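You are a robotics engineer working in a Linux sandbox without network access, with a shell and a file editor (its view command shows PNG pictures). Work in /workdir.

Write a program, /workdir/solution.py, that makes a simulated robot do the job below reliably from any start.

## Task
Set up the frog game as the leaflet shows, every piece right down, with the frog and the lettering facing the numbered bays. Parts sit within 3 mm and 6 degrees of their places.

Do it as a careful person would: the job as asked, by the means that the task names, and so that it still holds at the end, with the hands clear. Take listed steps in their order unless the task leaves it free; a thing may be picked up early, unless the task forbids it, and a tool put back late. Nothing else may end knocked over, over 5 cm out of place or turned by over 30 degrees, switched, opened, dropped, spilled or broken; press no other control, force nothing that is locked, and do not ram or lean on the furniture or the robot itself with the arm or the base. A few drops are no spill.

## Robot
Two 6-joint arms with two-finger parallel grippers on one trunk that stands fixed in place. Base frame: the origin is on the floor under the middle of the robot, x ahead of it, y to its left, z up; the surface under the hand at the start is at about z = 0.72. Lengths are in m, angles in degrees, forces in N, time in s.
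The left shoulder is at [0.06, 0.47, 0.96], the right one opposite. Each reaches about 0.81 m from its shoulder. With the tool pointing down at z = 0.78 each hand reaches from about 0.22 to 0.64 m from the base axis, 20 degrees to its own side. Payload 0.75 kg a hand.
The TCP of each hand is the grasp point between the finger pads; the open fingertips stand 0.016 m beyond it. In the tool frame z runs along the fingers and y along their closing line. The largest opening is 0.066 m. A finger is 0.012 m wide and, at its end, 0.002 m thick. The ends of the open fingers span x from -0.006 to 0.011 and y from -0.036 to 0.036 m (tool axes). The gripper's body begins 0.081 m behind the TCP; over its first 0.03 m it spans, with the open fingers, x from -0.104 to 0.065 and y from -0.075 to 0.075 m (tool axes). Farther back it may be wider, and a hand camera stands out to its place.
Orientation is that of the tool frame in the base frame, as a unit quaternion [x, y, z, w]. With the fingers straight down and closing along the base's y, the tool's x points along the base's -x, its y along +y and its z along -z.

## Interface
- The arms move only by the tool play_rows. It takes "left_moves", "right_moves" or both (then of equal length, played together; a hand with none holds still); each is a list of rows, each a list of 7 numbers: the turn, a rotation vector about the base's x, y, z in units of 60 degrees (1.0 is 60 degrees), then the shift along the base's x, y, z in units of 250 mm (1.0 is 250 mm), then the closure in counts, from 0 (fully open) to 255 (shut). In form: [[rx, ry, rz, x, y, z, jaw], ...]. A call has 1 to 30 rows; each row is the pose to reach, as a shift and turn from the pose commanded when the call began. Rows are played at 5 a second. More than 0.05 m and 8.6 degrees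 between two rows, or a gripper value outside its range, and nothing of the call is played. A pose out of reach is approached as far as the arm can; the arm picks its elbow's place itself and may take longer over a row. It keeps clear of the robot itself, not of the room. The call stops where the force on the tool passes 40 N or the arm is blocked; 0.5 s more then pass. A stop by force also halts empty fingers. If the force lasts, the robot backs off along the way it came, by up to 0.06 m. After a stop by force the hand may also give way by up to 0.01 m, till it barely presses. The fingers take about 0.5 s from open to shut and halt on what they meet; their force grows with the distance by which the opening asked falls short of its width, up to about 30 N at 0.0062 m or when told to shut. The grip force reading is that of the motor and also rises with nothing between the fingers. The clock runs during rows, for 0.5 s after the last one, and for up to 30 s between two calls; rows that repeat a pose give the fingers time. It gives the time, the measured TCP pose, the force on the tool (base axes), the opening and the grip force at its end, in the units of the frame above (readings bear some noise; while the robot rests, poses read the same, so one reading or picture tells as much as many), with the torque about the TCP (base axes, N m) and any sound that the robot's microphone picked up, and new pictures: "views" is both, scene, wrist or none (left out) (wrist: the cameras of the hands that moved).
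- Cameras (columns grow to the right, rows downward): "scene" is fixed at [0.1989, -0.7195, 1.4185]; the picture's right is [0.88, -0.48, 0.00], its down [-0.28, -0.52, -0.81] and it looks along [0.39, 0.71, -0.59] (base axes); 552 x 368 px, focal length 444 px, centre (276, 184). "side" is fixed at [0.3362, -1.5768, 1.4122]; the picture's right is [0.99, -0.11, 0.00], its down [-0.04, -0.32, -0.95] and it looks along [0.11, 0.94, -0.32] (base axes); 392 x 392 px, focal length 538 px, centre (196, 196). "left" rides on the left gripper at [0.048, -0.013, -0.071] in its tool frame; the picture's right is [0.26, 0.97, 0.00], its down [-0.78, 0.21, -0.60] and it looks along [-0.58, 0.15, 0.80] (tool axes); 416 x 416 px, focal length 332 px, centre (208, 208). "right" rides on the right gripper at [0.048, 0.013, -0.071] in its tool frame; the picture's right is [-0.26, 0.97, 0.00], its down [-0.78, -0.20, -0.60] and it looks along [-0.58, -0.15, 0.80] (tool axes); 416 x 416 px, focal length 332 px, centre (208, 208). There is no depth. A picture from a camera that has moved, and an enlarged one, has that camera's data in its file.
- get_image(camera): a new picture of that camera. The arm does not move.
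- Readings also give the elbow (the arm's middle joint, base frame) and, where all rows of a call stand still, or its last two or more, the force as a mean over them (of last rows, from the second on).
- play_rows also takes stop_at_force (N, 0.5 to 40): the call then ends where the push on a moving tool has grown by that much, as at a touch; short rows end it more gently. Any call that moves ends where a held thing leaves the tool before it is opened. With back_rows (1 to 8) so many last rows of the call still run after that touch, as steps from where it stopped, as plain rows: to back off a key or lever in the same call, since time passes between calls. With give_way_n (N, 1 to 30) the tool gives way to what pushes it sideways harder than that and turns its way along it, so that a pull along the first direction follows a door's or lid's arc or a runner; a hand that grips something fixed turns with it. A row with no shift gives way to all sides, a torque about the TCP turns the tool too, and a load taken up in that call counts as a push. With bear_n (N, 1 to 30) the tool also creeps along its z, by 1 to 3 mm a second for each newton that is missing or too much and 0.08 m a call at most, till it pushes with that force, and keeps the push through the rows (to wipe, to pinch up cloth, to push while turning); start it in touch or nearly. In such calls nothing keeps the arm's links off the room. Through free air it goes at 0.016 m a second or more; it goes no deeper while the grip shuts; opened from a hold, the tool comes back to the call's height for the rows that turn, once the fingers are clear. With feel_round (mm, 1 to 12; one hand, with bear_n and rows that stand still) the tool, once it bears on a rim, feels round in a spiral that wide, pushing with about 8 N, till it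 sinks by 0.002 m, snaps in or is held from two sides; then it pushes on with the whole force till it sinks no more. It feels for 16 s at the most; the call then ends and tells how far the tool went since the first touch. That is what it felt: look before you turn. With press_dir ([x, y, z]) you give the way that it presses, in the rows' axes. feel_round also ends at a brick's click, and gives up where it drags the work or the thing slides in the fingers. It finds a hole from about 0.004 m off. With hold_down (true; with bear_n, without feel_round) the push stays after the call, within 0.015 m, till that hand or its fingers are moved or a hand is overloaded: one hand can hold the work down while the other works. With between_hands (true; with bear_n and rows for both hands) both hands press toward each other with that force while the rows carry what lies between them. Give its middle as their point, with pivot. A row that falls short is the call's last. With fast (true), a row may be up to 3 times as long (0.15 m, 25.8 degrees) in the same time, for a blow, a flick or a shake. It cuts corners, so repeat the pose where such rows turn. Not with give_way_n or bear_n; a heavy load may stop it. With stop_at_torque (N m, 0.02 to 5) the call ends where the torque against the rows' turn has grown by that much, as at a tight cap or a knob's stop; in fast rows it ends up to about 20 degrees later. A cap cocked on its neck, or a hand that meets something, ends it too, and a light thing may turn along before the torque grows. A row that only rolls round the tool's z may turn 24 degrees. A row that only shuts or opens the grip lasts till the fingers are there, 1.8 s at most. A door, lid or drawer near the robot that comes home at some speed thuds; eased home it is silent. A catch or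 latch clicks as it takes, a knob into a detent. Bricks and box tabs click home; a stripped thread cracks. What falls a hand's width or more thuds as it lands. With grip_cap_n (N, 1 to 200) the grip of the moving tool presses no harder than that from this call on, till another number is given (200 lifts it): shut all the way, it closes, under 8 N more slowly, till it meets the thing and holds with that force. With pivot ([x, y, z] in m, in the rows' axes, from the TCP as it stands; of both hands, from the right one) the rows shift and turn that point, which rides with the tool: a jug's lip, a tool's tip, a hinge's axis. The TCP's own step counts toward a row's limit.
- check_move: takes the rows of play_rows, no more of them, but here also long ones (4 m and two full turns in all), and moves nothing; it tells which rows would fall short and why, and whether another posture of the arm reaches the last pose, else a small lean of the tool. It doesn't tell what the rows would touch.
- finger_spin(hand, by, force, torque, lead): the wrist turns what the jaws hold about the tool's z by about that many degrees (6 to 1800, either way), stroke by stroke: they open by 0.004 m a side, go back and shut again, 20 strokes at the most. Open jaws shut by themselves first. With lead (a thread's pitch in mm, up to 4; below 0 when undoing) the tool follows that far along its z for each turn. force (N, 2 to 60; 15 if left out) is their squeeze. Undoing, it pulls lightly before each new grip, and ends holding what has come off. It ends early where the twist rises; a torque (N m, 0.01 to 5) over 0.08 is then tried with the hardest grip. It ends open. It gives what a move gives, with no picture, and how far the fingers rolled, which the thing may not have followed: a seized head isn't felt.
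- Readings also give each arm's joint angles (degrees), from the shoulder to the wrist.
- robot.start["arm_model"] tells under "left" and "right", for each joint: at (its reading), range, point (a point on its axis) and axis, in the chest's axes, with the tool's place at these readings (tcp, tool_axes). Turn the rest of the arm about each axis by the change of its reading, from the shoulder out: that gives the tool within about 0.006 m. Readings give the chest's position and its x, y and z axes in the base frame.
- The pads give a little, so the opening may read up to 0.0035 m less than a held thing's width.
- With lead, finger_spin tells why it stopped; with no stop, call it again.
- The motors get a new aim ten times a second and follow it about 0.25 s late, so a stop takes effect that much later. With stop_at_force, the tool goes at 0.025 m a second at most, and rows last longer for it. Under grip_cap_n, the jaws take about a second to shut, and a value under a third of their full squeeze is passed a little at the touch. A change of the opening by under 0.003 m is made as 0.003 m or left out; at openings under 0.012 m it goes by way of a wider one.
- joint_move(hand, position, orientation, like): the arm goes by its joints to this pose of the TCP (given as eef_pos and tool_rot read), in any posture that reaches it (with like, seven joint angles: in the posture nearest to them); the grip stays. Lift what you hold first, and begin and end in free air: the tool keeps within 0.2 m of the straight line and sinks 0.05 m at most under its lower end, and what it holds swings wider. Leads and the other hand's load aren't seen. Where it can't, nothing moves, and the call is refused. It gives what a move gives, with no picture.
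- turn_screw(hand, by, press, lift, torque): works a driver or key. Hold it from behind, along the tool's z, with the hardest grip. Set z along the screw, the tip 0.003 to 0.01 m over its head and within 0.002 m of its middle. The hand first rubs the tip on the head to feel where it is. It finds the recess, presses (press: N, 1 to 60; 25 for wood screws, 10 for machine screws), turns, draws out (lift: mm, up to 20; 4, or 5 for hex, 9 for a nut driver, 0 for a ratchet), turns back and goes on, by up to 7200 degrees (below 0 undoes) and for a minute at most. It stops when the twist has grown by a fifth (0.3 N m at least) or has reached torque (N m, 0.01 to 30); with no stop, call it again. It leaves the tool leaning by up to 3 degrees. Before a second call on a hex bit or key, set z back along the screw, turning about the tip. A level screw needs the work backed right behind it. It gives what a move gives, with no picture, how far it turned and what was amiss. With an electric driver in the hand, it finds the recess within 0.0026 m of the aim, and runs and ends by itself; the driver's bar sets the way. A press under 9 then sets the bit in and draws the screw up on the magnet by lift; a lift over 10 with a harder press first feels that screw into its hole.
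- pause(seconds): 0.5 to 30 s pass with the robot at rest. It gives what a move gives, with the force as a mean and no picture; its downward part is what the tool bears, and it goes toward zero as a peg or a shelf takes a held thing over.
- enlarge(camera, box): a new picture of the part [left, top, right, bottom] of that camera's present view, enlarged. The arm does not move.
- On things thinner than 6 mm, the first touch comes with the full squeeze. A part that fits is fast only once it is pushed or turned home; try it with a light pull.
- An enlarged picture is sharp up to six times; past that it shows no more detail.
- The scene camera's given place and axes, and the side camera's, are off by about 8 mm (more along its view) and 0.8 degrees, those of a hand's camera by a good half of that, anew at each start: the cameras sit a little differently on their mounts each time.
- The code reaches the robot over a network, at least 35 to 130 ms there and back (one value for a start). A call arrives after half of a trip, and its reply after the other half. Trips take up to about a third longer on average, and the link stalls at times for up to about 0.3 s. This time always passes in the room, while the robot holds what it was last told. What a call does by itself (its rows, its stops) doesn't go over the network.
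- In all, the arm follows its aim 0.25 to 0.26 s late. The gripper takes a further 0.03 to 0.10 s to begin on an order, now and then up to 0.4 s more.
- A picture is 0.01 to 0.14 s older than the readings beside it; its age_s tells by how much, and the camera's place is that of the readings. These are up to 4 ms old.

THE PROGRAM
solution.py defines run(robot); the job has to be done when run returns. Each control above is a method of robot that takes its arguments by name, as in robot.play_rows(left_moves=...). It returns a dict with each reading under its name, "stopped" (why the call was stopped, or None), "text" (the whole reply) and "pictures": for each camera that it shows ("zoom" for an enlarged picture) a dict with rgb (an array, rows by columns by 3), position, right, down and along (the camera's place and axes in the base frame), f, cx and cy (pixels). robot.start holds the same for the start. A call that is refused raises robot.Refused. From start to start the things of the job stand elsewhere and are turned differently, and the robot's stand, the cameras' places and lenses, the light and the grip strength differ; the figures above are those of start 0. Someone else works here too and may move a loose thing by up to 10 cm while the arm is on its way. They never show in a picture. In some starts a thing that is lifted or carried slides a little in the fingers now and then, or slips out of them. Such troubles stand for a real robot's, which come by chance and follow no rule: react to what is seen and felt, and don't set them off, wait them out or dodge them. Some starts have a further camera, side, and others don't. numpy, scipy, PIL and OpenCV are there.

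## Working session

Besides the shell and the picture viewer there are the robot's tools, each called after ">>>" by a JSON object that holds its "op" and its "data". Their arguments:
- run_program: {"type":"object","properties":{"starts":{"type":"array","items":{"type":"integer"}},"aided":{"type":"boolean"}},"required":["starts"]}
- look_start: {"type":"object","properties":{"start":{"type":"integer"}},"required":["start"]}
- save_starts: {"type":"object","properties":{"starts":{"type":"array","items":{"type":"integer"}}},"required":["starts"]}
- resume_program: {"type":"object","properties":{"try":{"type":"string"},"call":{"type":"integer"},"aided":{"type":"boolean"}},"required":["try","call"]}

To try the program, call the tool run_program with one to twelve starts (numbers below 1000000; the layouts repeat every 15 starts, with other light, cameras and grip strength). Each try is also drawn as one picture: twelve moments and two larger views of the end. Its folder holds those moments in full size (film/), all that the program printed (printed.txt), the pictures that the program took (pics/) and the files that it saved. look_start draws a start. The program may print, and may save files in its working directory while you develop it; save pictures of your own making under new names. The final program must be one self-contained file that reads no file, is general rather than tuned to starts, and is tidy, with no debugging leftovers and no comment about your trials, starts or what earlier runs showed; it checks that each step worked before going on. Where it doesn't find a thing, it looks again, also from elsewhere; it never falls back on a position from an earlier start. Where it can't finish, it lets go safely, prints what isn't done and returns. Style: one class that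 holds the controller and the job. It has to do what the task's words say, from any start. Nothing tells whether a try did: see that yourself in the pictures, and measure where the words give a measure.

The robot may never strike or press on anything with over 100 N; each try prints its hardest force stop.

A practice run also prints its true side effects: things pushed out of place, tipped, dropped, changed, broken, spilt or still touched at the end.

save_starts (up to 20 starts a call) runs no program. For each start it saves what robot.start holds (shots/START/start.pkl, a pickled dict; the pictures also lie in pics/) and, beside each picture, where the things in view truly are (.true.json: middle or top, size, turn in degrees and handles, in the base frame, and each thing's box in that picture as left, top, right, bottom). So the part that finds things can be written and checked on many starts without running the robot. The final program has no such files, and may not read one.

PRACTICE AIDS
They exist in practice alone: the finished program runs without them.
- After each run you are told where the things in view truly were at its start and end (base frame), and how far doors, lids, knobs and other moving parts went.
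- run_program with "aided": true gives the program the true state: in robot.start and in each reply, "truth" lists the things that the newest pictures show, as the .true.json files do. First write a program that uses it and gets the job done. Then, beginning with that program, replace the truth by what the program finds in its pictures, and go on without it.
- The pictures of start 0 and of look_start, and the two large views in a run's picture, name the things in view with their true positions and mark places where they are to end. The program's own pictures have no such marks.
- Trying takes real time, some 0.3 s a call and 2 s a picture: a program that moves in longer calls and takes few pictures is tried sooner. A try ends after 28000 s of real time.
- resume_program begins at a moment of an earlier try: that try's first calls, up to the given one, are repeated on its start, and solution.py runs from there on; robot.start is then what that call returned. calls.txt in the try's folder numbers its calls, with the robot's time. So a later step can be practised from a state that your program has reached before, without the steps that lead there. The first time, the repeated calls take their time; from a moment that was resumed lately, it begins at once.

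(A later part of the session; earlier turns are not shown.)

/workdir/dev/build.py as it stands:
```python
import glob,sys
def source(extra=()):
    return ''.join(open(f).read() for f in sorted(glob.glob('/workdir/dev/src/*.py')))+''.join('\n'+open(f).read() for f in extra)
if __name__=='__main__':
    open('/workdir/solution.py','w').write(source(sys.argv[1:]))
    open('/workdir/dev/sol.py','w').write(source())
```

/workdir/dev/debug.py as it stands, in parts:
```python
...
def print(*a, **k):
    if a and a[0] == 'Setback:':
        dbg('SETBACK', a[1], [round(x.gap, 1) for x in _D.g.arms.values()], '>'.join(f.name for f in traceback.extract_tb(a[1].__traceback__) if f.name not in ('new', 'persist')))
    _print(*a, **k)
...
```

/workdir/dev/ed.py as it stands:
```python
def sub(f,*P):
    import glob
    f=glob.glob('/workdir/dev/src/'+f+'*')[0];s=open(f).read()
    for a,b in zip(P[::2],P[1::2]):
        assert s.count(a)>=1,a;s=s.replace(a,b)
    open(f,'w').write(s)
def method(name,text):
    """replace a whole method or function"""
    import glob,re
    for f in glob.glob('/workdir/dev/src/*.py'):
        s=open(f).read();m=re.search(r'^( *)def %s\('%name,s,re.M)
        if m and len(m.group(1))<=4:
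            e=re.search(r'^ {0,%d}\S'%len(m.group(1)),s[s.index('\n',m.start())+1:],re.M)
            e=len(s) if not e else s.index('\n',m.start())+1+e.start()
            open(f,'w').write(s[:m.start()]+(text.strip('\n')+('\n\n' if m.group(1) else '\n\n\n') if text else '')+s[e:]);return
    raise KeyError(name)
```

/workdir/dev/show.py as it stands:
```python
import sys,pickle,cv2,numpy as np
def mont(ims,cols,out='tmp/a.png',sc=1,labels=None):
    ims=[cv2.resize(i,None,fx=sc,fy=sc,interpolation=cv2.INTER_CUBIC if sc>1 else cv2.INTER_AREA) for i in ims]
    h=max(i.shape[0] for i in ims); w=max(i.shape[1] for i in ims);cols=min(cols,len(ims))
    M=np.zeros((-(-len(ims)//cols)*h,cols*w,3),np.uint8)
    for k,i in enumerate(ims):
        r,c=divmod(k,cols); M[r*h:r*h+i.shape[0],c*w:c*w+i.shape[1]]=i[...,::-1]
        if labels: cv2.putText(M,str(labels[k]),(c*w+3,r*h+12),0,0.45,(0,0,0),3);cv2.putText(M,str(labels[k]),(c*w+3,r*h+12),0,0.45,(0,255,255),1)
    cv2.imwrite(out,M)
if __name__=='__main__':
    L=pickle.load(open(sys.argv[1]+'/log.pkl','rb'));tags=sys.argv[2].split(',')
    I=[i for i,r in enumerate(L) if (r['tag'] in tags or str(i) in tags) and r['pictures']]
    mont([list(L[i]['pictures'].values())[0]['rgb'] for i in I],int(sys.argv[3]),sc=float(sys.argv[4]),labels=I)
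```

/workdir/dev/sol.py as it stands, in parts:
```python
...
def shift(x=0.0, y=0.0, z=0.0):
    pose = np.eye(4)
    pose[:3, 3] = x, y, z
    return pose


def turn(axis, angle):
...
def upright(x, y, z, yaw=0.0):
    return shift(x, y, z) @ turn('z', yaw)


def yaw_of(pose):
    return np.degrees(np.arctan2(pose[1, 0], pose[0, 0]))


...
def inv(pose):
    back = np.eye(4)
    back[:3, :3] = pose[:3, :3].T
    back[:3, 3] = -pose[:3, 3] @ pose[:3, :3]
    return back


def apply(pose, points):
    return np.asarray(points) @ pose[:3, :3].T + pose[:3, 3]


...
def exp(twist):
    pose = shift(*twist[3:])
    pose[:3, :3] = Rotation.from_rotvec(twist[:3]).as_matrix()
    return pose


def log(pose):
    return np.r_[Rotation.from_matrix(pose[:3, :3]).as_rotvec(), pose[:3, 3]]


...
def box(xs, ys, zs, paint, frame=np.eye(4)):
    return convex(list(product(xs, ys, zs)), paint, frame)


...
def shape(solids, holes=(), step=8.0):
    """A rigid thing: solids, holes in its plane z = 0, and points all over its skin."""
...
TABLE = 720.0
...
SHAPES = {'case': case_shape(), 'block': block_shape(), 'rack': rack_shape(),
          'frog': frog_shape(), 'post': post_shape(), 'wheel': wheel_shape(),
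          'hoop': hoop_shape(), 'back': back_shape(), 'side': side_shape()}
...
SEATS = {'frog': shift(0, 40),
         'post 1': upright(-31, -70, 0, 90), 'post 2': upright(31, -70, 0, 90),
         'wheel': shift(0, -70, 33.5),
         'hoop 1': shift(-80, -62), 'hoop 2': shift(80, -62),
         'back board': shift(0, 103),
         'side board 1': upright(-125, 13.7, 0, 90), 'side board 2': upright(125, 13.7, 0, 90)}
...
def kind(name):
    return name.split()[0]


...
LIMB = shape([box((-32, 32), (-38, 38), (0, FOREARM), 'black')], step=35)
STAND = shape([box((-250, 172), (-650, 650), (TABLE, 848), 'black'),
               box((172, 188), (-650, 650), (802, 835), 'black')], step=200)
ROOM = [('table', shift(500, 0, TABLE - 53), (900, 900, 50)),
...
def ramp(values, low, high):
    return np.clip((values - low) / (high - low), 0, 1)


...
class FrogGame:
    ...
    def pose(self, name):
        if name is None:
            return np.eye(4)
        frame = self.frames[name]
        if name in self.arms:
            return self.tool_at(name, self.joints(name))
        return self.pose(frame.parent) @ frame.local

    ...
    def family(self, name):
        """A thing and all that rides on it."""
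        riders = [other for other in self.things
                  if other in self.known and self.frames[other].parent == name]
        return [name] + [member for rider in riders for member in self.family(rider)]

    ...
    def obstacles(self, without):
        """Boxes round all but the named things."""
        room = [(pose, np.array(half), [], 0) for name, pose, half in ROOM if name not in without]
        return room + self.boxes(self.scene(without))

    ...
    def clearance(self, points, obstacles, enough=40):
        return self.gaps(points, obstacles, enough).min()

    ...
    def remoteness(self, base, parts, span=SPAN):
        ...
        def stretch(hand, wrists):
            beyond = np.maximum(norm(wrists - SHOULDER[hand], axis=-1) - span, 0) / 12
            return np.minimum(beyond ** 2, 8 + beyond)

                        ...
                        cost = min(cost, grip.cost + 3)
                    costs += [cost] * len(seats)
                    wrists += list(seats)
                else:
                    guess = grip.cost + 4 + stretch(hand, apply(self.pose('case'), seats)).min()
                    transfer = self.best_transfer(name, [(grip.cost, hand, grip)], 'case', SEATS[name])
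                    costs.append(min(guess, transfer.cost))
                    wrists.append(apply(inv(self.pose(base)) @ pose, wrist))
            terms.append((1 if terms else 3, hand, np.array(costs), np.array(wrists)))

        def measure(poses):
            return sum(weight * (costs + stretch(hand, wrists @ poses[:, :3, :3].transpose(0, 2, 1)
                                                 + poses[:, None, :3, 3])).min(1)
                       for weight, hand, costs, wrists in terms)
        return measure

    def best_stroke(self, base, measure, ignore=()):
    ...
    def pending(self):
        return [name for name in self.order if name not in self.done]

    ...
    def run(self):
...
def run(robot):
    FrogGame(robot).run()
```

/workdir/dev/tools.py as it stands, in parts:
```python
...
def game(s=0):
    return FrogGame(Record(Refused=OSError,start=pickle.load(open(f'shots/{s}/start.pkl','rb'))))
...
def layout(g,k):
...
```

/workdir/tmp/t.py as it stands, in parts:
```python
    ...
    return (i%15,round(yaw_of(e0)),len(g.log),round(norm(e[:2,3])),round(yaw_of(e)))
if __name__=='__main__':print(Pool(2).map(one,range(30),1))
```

>>> {"op": "run_program", "data": {"starts": [330,331,332,333,334,335,336,337,338,339,340,341], "aided": false}}

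```text
start 330: the program ran to its end; ended at 1045 s after 425 calls; force stops 0; side effects: none; picture: runs/044_start330/film.png
truly, at the start (base frame, m): frog game case middle [0.503, 0.09, 0.751], turned 3.0 degrees; back board middle [0.582, 0.419, 0.795], turned -75.0 degrees; side board middle [0.529, 0.404, 0.778], turned -75.0 degrees; side board middle [0.476, 0.389, 0.778], turned -75.0 degrees; brass hoop middle [0.443, -0.202, 0.763], turned -108.0 degrees; mill post middle [0.527, -0.203, 0.758], turned -108.0 degrees; brass hoop middle [0.416, -0.288, 0.763], turned -108.0 degrees; mill post middle [0.512, -0.25, 0.758], turned -108.0 degrees; mill wheel middle [0.53, -0.09, 0.735], turned -174.0 degrees; iron frog middle [0.779, -0.269, 0.765], turned 12.0 degrees; fittings block middle [0.472, -0.259, 0.731], turned -108.0 degrees
truly, at the end (base frame, m): frog game case middle [0.503, 0.087, 0.751], turned 4.0 degrees; back board middle [0.495, 0.19, 0.834], turned 4.0 degrees; side board middle [0.626, 0.109, 0.817], turned 94.0 degrees; side board middle [0.377, 0.091, 0.817], turned 94.0 degrees; brass hoop middle [0.427, 0.019, 0.802], turned 4.0 degrees; mill post middle [0.476, 0.015, 0.797], turned 4.0 degrees; brass hoop middle [0.586, 0.03, 0.802], turned -177.0 degrees; mill post middle [0.538, 0.019, 0.797], turned -176.0 degrees; mill wheel middle [0.507, 0.017, 0.816], turned -176.0 degrees; iron frog middle [0.5, 0.12, 0.812], turned 4.0 degrees
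The game is set up.

start 331: the program ran to its end; ended at 1263 s after 519 calls; force stops 0; side effects: none; picture: runs/044_start331/film.png
truly, at the start (base frame, m): frog game case middle [0.47, -0.042, 0.751], turned 80.0 degrees; back board middle [0.716, 0.306, 0.795], turned -79.0 degrees; side board middle [0.662, 0.295, 0.778], turned -79.0 degrees; side board middle [0.608, 0.284, 0.778], turned -79.0 degrees; brass hoop middle [0.514, -0.284, 0.763], turned -100.0 degrees; mill post middle [0.598, -0.274, 0.758], turned -100.0 degrees; brass hoop middle [0.498, -0.373, 0.763], turned -100.0 degrees; mill post middle [0.589, -0.323, 0.758], turned -100.0 degrees; mill wheel middle [0.702, -0.284, 0.735], turned 16.0 degrees; iron frog middle [0.405, -0.281, 0.765], turned -14.0 degrees; fittings block middle [0.551, -0.337, 0.731], turned -100.0 degrees
truly, at the end (base frame, m): frog game case middle [0.471, -0.052, 0.751], turned 80.0 degrees; back board middle [0.369, -0.034, 0.834], turned 80.0 degrees; side board middle [0.479, 0.074, 0.817], turned 170.0 degrees; side board middle [0.436, -0.172, 0.817], turned 170.0 degrees; brass hoop middle [0.518, -0.141, 0.802], turned 80.0 degrees; mill post middle [0.534, -0.094, 0.797], turned -100.0 degrees; brass hoop middle [0.545, 0.017, 0.802], turned -100.0 degrees; mill post middle [0.545, -0.033, 0.797], turned -100.0 degrees; mill wheel middle [0.54, -0.063, 0.816], turned 80.0 degrees; iron frog middle [0.438, -0.046, 0.812], turned 80.0 degrees
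The game is set up.

start 332: the program ran to its end; ended at 1109 s after 454 calls; force stops 0; side effects: none; picture: runs/044_start332/film.png
truly, at the start (base frame, m): frog game case middle [0.536, -0.022, 0.751], turned -91.0 degrees; back board middle [0.594, 0.265, 0.795], turned -106.0 degrees; side board middle [0.542, 0.28, 0.778], turned -106.0 degrees; side board middle [0.489, 0.295, 0.778], turned -106.0 degrees; brass hoop middle [0.386, -0.232, 0.763], turned -92.0 degrees; mill post middle [0.467, -0.21, 0.758], turned -92.0 degrees; brass hoop middle [0.383, -0.322, 0.763], turned -92.0 degrees; mill post middle [0.465, -0.26, 0.758], turned -92.0 degrees; mill wheel middle [0.735, -0.305, 0.735], turned 77.0 degrees; iron frog middle [0.566, -0.394, 0.765], turned -89.0 degrees; fittings block middle [0.43, -0.279, 0.731], turned -92.0 degrees; board rack middle [0.542, 0.28, 0.731], turned -106.0 degrees
truly, at the end (base frame, m): frog game case middle [0.534, 0.009, 0.751], turned -92.0 degrees; back board middle [0.637, 0.005, 0.834], turned -92.0 degrees; side board middle [0.543, -0.116, 0.817], turned -2.0 degrees; side board middle [0.552, 0.133, 0.817], turned -2.0 degrees; brass hoop middle [0.475, 0.091, 0.802], turned -92.0 degrees; mill post middle [0.465, 0.043, 0.797], turned -92.0 degrees; brass hoop middle [0.469, -0.068, 0.802], turned 88.0 degrees; mill post middle [0.463, -0.019, 0.797], turned -92.0 degrees; mill wheel middle [0.465, 0.012, 0.816], turned 88.0 degrees; iron frog middle [0.568, 0.008, 0.812], turned -92.0 degrees; fittings block middle [0.428, -0.279, 0.731], turned -92.0 degrees
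The game is set up.

start 333: the program ran to its end; ended at 1549 s after 593 calls; force stops 0; side effects: none; picture: runs/044_start333/film.png
truly, at the start (base frame, m): frog game case middle [0.553, 0.032, 0.751], turned 6.0 degrees; back board middle [0.504, 0.311, 0.795], turned -93.0 degrees; side board middle [0.449, 0.314, 0.778], turned -93.0 degrees; side board middle [0.394, 0.318, 0.778], turned -93.0 degrees; brass hoop middle [0.465, -0.19, 0.763], turned -121.0 degrees; mill post middle [0.547, -0.21, 0.758], turned -121.0 degrees; brass hoop middle [0.419, -0.267, 0.763], turned -121.0 degrees; mill post middle [0.521, -0.253, 0.758], turned -121.0 degrees; mill wheel middle [0.673, -0.159, 0.735], turned -85.0 degrees; iron frog middle [0.746, -0.279, 0.765], turned -151.0 degrees; fittings block middle [0.481, -0.252, 0.731], turned -121.0 degrees; board rack middle [0.449, 0.314, 0.731], turned -93.0 degrees
truly, at the end (base frame, m): frog game case middle [0.56, 0.04, 0.751], turned 14.0 degrees; back board middle [0.536, 0.141, 0.834], turned 14.0 degrees; side board middle [0.679, 0.083, 0.817], turned 104.0 degrees; side board middle [0.435, 0.024, 0.817], turned 104.0 degrees; brass hoop middle [0.497, -0.039, 0.802], turned 14.0 degrees; mill post middle [0.546, -0.035, 0.797], turned -166.0 degrees; brass hoop middle [0.652, -0.001, 0.802], turned 13.0 degrees; mill post middle [0.607, -0.02, 0.797], turned -166.0 degrees; mill wheel middle [0.577, -0.027, 0.816], turned 14.0 degrees; iron frog middle [0.552, 0.073, 0.812], turned 14.0 degrees; board rack middle [0.449, 0.314, 0.731], turned -93.0 degrees
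Setback: the right arm was stopped
Setback: the frog has turned in the fingers
The game is set up.

start 334: the program ran to its end; ended at 1408 s after 556 calls; force stops 0; side effects: none; picture: runs/044_start334/film.png
truly, at the start (base frame, m): frog game case middle [0.385, 0.062, 0.751], turned 177.0 degrees; back board middle [0.576, 0.388, 0.795], turned -97.0 degrees; side board middle [0.522, 0.395, 0.778], turned -97.0 degrees; side board middle [0.467, 0.402, 0.778], turned -97.0 degrees; brass hoop middle [0.449, -0.135, 0.763], turned -98.0 degrees; mill post middle [0.531, -0.121, 0.758], turned -98.0 degrees; brass hoop middle [0.437, -0.225, 0.763], turned -98.0 degrees; mill post middle [0.525, -0.171, 0.758], turned -98.0 degrees; mill wheel middle [0.647, -0.213, 0.735], turned 112.0 degrees; iron frog middle [0.57, -0.329, 0.765], turned -75.0 degrees
truly, at the end (base frame, m): frog game case middle [0.386, 0.058, 0.751], turned -175.0 degrees; back board middle [0.394, -0.044, 0.834], turned -175.0 degrees; side board middle [0.522, 0.393, 0.778], turned -97.0 degrees; side board middle [0.511, 0.056, 0.817], turned -85.0 degrees; brass hoop middle [0.46, 0.127, 0.802], turned -175.0 degrees; mill post middle [0.411, 0.13, 0.797], turned 5.0 degrees; brass hoop middle [0.301, 0.113, 0.802], turned -175.0 degrees; mill post middle [0.349, 0.125, 0.797], turned 5.0 degrees; mill wheel middle [0.379, 0.127, 0.816], turned 6.0 degrees; iron frog middle [0.389, 0.024, 0.812], turned -175.0 degrees
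Setback: the hoop 1 did not go in
Setback: no grasp takes the side board 2 to its seat
Setback: no grasp takes the side board 2 to its seat
Setback: no grasp takes the side board 2 to its seat
Setback: no grasp takes the side board 2 to its seat
Setback: no grasp takes the side board 2 to its seat
Setback: no grasp takes the side board 2 to its seat
Setback: no grasp takes the side board 2 to its seat
Setback: no grasp takes the side board 2 to its seat
Setback: no grasp takes the side board 2 to its seat
Setback: no grasp takes the side board 2 to its seat
Setback: no grasp takes the side board 2 to its seat
Setback: no grasp takes the side board 2 to its seat
Setback: no grasp takes the side board 2 to its seat
Not done: side board 2

start 335: the program ran to its end; ended at 1053 s after 407 calls; force stops 0; side effects: none; picture: runs/044_start335/film.png
truly, at the start (base frame, m): frog game case middle [0.373, -0.011, 0.751], turned 14.0 degrees; back board middle [0.678, 0.289, 0.795], turned -73.0 degrees; side board middle [0.625, 0.273, 0.778], turned -73.0 degrees; side board middle [0.572, 0.258, 0.778], turned -73.0 degrees; brass hoop middle [0.432, -0.296, 0.763], turned -127.0 degrees; mill post middle [0.51, -0.325, 0.758], turned -127.0 degrees; brass hoop middle [0.377, -0.367, 0.763], turned -127.0 degrees; mill post middle [0.48, -0.364, 0.758], turned -127.0 degrees; mill wheel middle [0.677, -0.196, 0.735], turned -158.0 degrees; iron frog middle [0.65, -0.399, 0.765], turned -64.0 degrees; fittings block middle [0.44, -0.359, 0.731], turned -127.0 degrees
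truly, at the end (base frame, m): frog game case middle [0.37, -0.019, 0.751], turned 13.0 degrees; back board middle [0.345, 0.082, 0.834], turned 13.0 degrees; side board middle [0.488, 0.024, 0.817], turned 103.0 degrees; side board middle [0.245, -0.034, 0.817], turned 103.0 degrees; brass hoop middle [0.306, -0.097, 0.802], turned 13.0 degrees; mill post middle [0.355, -0.094, 0.797], turned 13.0 degrees; brass hoop middle [0.462, -0.06, 0.802], turned 13.0 degrees; mill post middle [0.416, -0.079, 0.797], turned 14.0 degrees; mill wheel middle [0.385, -0.086, 0.816], turned -166.0 degrees; iron frog middle [0.361, 0.015, 0.812], turned 13.0 degrees; fittings block middle [0.44, -0.359, 0.731], turned -127.0 degrees
Setback: there is no clear way
The game is set up.

start 336: the program ran to its end; ended at 1211 s after 495 calls; force stops 0; side effects: none; picture: runs/044_start336/film.png
truly, at the start (base frame, m): frog game case middle [0.474, 0.082, 0.751], turned -169.0 degrees; back board middle [0.724, 0.354, 0.795], turned -98.0 degrees; side board middle [0.67, 0.361, 0.778], turned -98.0 degrees; side board middle [0.615, 0.368, 0.778], turned -98.0 degrees; brass hoop middle [0.585, -0.232, 0.763], turned -85.0 degrees; mill post middle [0.663, -0.2, 0.758], turned -85.0 degrees; brass hoop middle [0.593, -0.321, 0.763], turned -85.0 degrees; mill post middle [0.667, -0.25, 0.758], turned -85.0 degrees; mill wheel middle [0.405, -0.141, 0.735], turned -91.0 degrees; iron frog middle [0.456, -0.292, 0.765], turned -48.0 degrees
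truly, at the end (base frame, m): frog game case middle [0.47, 0.076, 0.751], turned -166.0 degrees; back board middle [0.495, -0.024, 0.834], turned -166.0 degrees; side board middle [0.352, 0.032, 0.817], turned -76.0 degrees; side board middle [0.594, 0.094, 0.817], turned -76.0 degrees; brass hoop middle [0.532, 0.156, 0.802], turned -165.0 degrees; mill post middle [0.482, 0.151, 0.797], turned 14.0 degrees; brass hoop middle [0.377, 0.116, 0.802], turned -166.0 degrees; mill post middle [0.422, 0.136, 0.797], turned 15.0 degrees; mill wheel middle [0.452, 0.143, 0.816], turned 14.0 degrees; iron frog middle [0.478, 0.043, 0.812], turned -166.0 degrees
The game is set up.

start 337: the program ran to its end; ended at 1143 s after 455 calls; force stops 0; side effects: none; picture: runs/044_start337/film.png
truly, at the start (base frame, m): frog game case middle [0.547, 0.036, 0.751], turned -95.0 degrees; back board middle [0.531, 0.361, 0.795], turned -93.0 degrees; side board middle [0.476, 0.364, 0.778], turned -93.0 degrees; side board middle [0.421, 0.367, 0.778], turned -93.0 degrees; brass hoop middle [0.45, -0.202, 0.763], turned -98.0 degrees; mill post middle [0.533, -0.188, 0.758], turned -98.0 degrees; brass hoop middle [0.438, -0.291, 0.763], turned -98.0 degrees; mill post middle [0.526, -0.237, 0.758], turned -98.0 degrees; mill wheel middle [0.672, -0.223, 0.735], turned 69.0 degrees; iron frog middle [0.284, 0.004, 0.765], turned 97.0 degrees; fittings block middle [0.489, -0.252, 0.731], turned -98.0 degrees
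truly, at the end (base frame, m): frog game case middle [0.547, 0.028, 0.751], turned -115.0 degrees; back board middle [0.64, -0.016, 0.834], turned -115.0 degrees; side board middle [0.506, -0.09, 0.817], turned -25.0 degrees; side board middle [0.613, 0.136, 0.817], turned -25.0 degrees; brass hoop middle [0.525, 0.127, 0.802], turned 65.0 degrees; mill post middle [0.497, 0.086, 0.797], turned -115.0 degrees; brass hoop middle [0.457, -0.017, 0.802], turned -115.0 degrees; mill post middle [0.471, 0.03, 0.797], turned -115.0 degrees; mill wheel middle [0.484, 0.059, 0.816], turned 65.0 degrees; iron frog middle [0.578, 0.014, 0.812], turned -115.0 degrees; board rack middle [0.476, 0.364, 0.731], turned -93.0 degrees
The game is set up.

start 338: the program ran to its end; ended at 1782 s after 714 calls; force stops 0; side effects: none; picture: runs/044_start338/film.png
truly, at the start (base frame, m): frog game case middle [0.336, 0.105, 0.751], turned -107.0 degrees; back board middle [0.549, 0.424, 0.795], turned -93.0 degrees; side board middle [0.494, 0.427, 0.778], turned -93.0 degrees; side board middle [0.439, 0.43, 0.778], turned -93.0 degrees; brass hoop middle [0.537, -0.105, 0.763], turned -88.0 degrees; mill post middle [0.616, -0.077, 0.758], turned -88.0 degrees; brass hoop middle [0.541, -0.195, 0.763], turned -88.0 degrees; mill post middle [0.618, -0.127, 0.758], turned -88.0 degrees; mill wheel middle [0.536, 0.057, 0.735], turned -104.0 degrees; iron frog middle [0.307, -0.197, 0.765], turned 175.0 degrees; board rack middle [0.494, 0.427, 0.731], turned -93.0 degrees; fittings block middle [0.584, -0.149, 0.731], turned -88.0 degrees; leaflet middle [0.809, 0.133, 0.853], turned -88.0 degrees
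truly, at the end (base frame, m): frog game case middle [0.329, 0.107, 0.751], turned -107.0 degrees; back board middle [0.428, 0.077, 0.834], turned -107.0 degrees; side board middle [0.306, -0.017, 0.817], turned -17.0 degrees; side board middle [0.377, 0.223, 0.817], turned -17.0 degrees; brass hoop middle [0.292, 0.201, 0.802], turned -106.0 degrees; mill post middle [0.271, 0.157, 0.797], turned -107.0 degrees; brass hoop middle [0.247, 0.048, 0.802], turned 73.0 degrees; mill post middle [0.253, 0.097, 0.797], turned 74.0 degrees; mill wheel middle [0.262, 0.128, 0.816], turned -106.0 degrees; iron frog middle [0.361, 0.097, 0.812], turned -107.0 degrees; board rack middle [0.494, 0.427, 0.731], turned -93.0 degrees
The game is set up.

start 339: the program ran to its end; ended at 1277 s after 513 calls; force stops 0; side effects: none; picture: runs/044_start339/film.png
truly, at the start (base frame, m): frog game case middle [0.556, 0.105, 0.751], turned 97.0 degrees; back board middle [0.647, 0.426, 0.795], turned -75.0 degrees; side board middle [0.594, 0.412, 0.778], turned -75.0 degrees; side board middle [0.541, 0.398, 0.778], turned -75.0 degrees; brass hoop middle [0.45, -0.118, 0.763], turned -97.0 degrees; mill post middle [0.532, -0.103, 0.758], turned -97.0 degrees; brass hoop middle [0.439, -0.207, 0.763], turned -97.0 degrees; mill post middle [0.526, -0.153, 0.758], turned -97.0 degrees; mill wheel middle [0.707, -0.224, 0.735], turned -169.0 degrees; iron frog middle [0.582, -0.34, 0.765], turned -101.0 degrees
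truly, at the end (base frame, m): frog game case middle [0.499, 0.13, 0.751], turned 127.0 degrees; back board middle [0.416, 0.068, 0.834], turned 127.0 degrees; side board middle [0.414, 0.221, 0.817], turned -143.0 degrees; side board middle [0.562, 0.021, 0.817], turned -144.0 degrees; brass hoop middle [0.596, 0.102, 0.802], turned -54.0 degrees; mill post middle [0.574, 0.146, 0.797], turned -53.0 degrees; brass hoop middle [0.501, 0.23, 0.802], turned 127.0 degrees; mill post middle [0.536, 0.196, 0.797], turned -53.0 degrees; mill wheel middle [0.554, 0.171, 0.816], turned -53.0 degrees; iron frog middle [0.472, 0.109, 0.812], turned 127.0 degrees
The game is set up.

start 340: the program ran to its end; ended at 1380 s after 550 calls; force stops 0; side effects: none; picture: runs/044_start340/film.png
truly, at the start (base frame, m): frog game case middle [0.467, 0.123, 0.751], turned -172.0 degrees; back board middle [0.645, 0.413, 0.795], turned -101.0 degrees; side board middle [0.591, 0.423, 0.778], turned -101.0 degrees; side board middle [0.537, 0.434, 0.778], turned -101.0 degrees; brass hoop middle [0.388, -0.156, 0.763], turned -100.0 degrees; mill post middle [0.471, -0.144, 0.758], turned -100.0 degrees; brass hoop middle [0.373, -0.245, 0.763], turned -100.0 degrees; mill post middle [0.463, -0.194, 0.758], turned -100.0 degrees; mill wheel middle [0.597, -0.261, 0.735], turned 81.0 degrees; iron frog middle [0.581, -0.093, 0.765], turned 31.0 degrees; fittings block middle [0.425, -0.208, 0.731], turned -100.0 degrees
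truly, at the end (base frame, m): frog game case middle [0.467, 0.129, 0.751], turned -167.0 degrees; back board middle [0.489, 0.028, 0.834], turned -167.0 degrees; side board middle [0.347, 0.088, 0.817], turned -77.0 degrees; side board middle [0.592, 0.143, 0.817], turned -77.0 degrees; brass hoop middle [0.531, 0.207, 0.802], turned -167.0 degrees; mill post middle [0.482, 0.204, 0.797], turned 13.0 degrees; brass hoop middle [0.375, 0.171, 0.802], turned -167.0 degrees; mill post middle [0.421, 0.19, 0.797], turned 13.0 degrees; mill wheel middle [0.451, 0.197, 0.816], turned 13.0 degrees; iron frog middle [0.475, 0.095, 0.812], turned -167.0 degrees
The game is set up.

start 341: the program ran to its end; ended at 1107 s after 453 calls; force stops 1, the hardest at 40 N; side effects: none; picture: runs/044_start341/film.png
truly, at the start (base frame, m): frog game case middle [0.478, 0.019, 0.751], turned -91.0 degrees; back board middle [0.509, 0.355, 0.795], turned -108.0 degrees; side board middle [0.456, 0.372, 0.778], turned -108.0 degrees; side board middle [0.404, 0.389, 0.778], turned -108.0 degrees; brass hoop middle [0.4, -0.213, 0.763], turned -90.0 degrees; mill post middle [0.48, -0.188, 0.758], turned -90.0 degrees; brass hoop middle [0.4, -0.303, 0.763], turned -90.0 degrees; mill post middle [0.48, -0.238, 0.758], turned -90.0 degrees; mill wheel middle [0.584, -0.241, 0.735], turned -82.0 degrees; iron frog middle [0.766, -0.259, 0.765], turned -116.0 degrees; fittings block middle [0.445, -0.258, 0.731], turned -90.0 degrees
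truly, at the end (base frame, m): frog game case middle [0.496, 0.014, 0.751], turned -81.0 degrees; back board middle [0.597, 0.03, 0.834], turned -81.0 degrees; side board middle [0.527, -0.107, 0.817], turned 9.0 degrees; side board middle [0.49, 0.14, 0.817], turned 9.0 degrees; brass hoop middle [0.422, 0.084, 0.802], turned -81.0 degrees; mill post middle [0.422, 0.034, 0.797], turned 99.0 degrees; brass hoop middle [0.446, -0.074, 0.802], turned 98.0 degrees; mill post middle [0.431, -0.026, 0.797], turned -82.0 degrees; mill wheel middle [0.427, 0.004, 0.816], turned -81.0 degrees; iron frog middle [0.529, 0.019, 0.812], turned -81.0 degrees; board rack middle [0.456, 0.372, 0.731], turned -108.0 degrees; fittings block middle [0.445, -0.258, 0.731], turned -90.0 degrees
The game is set up.
```

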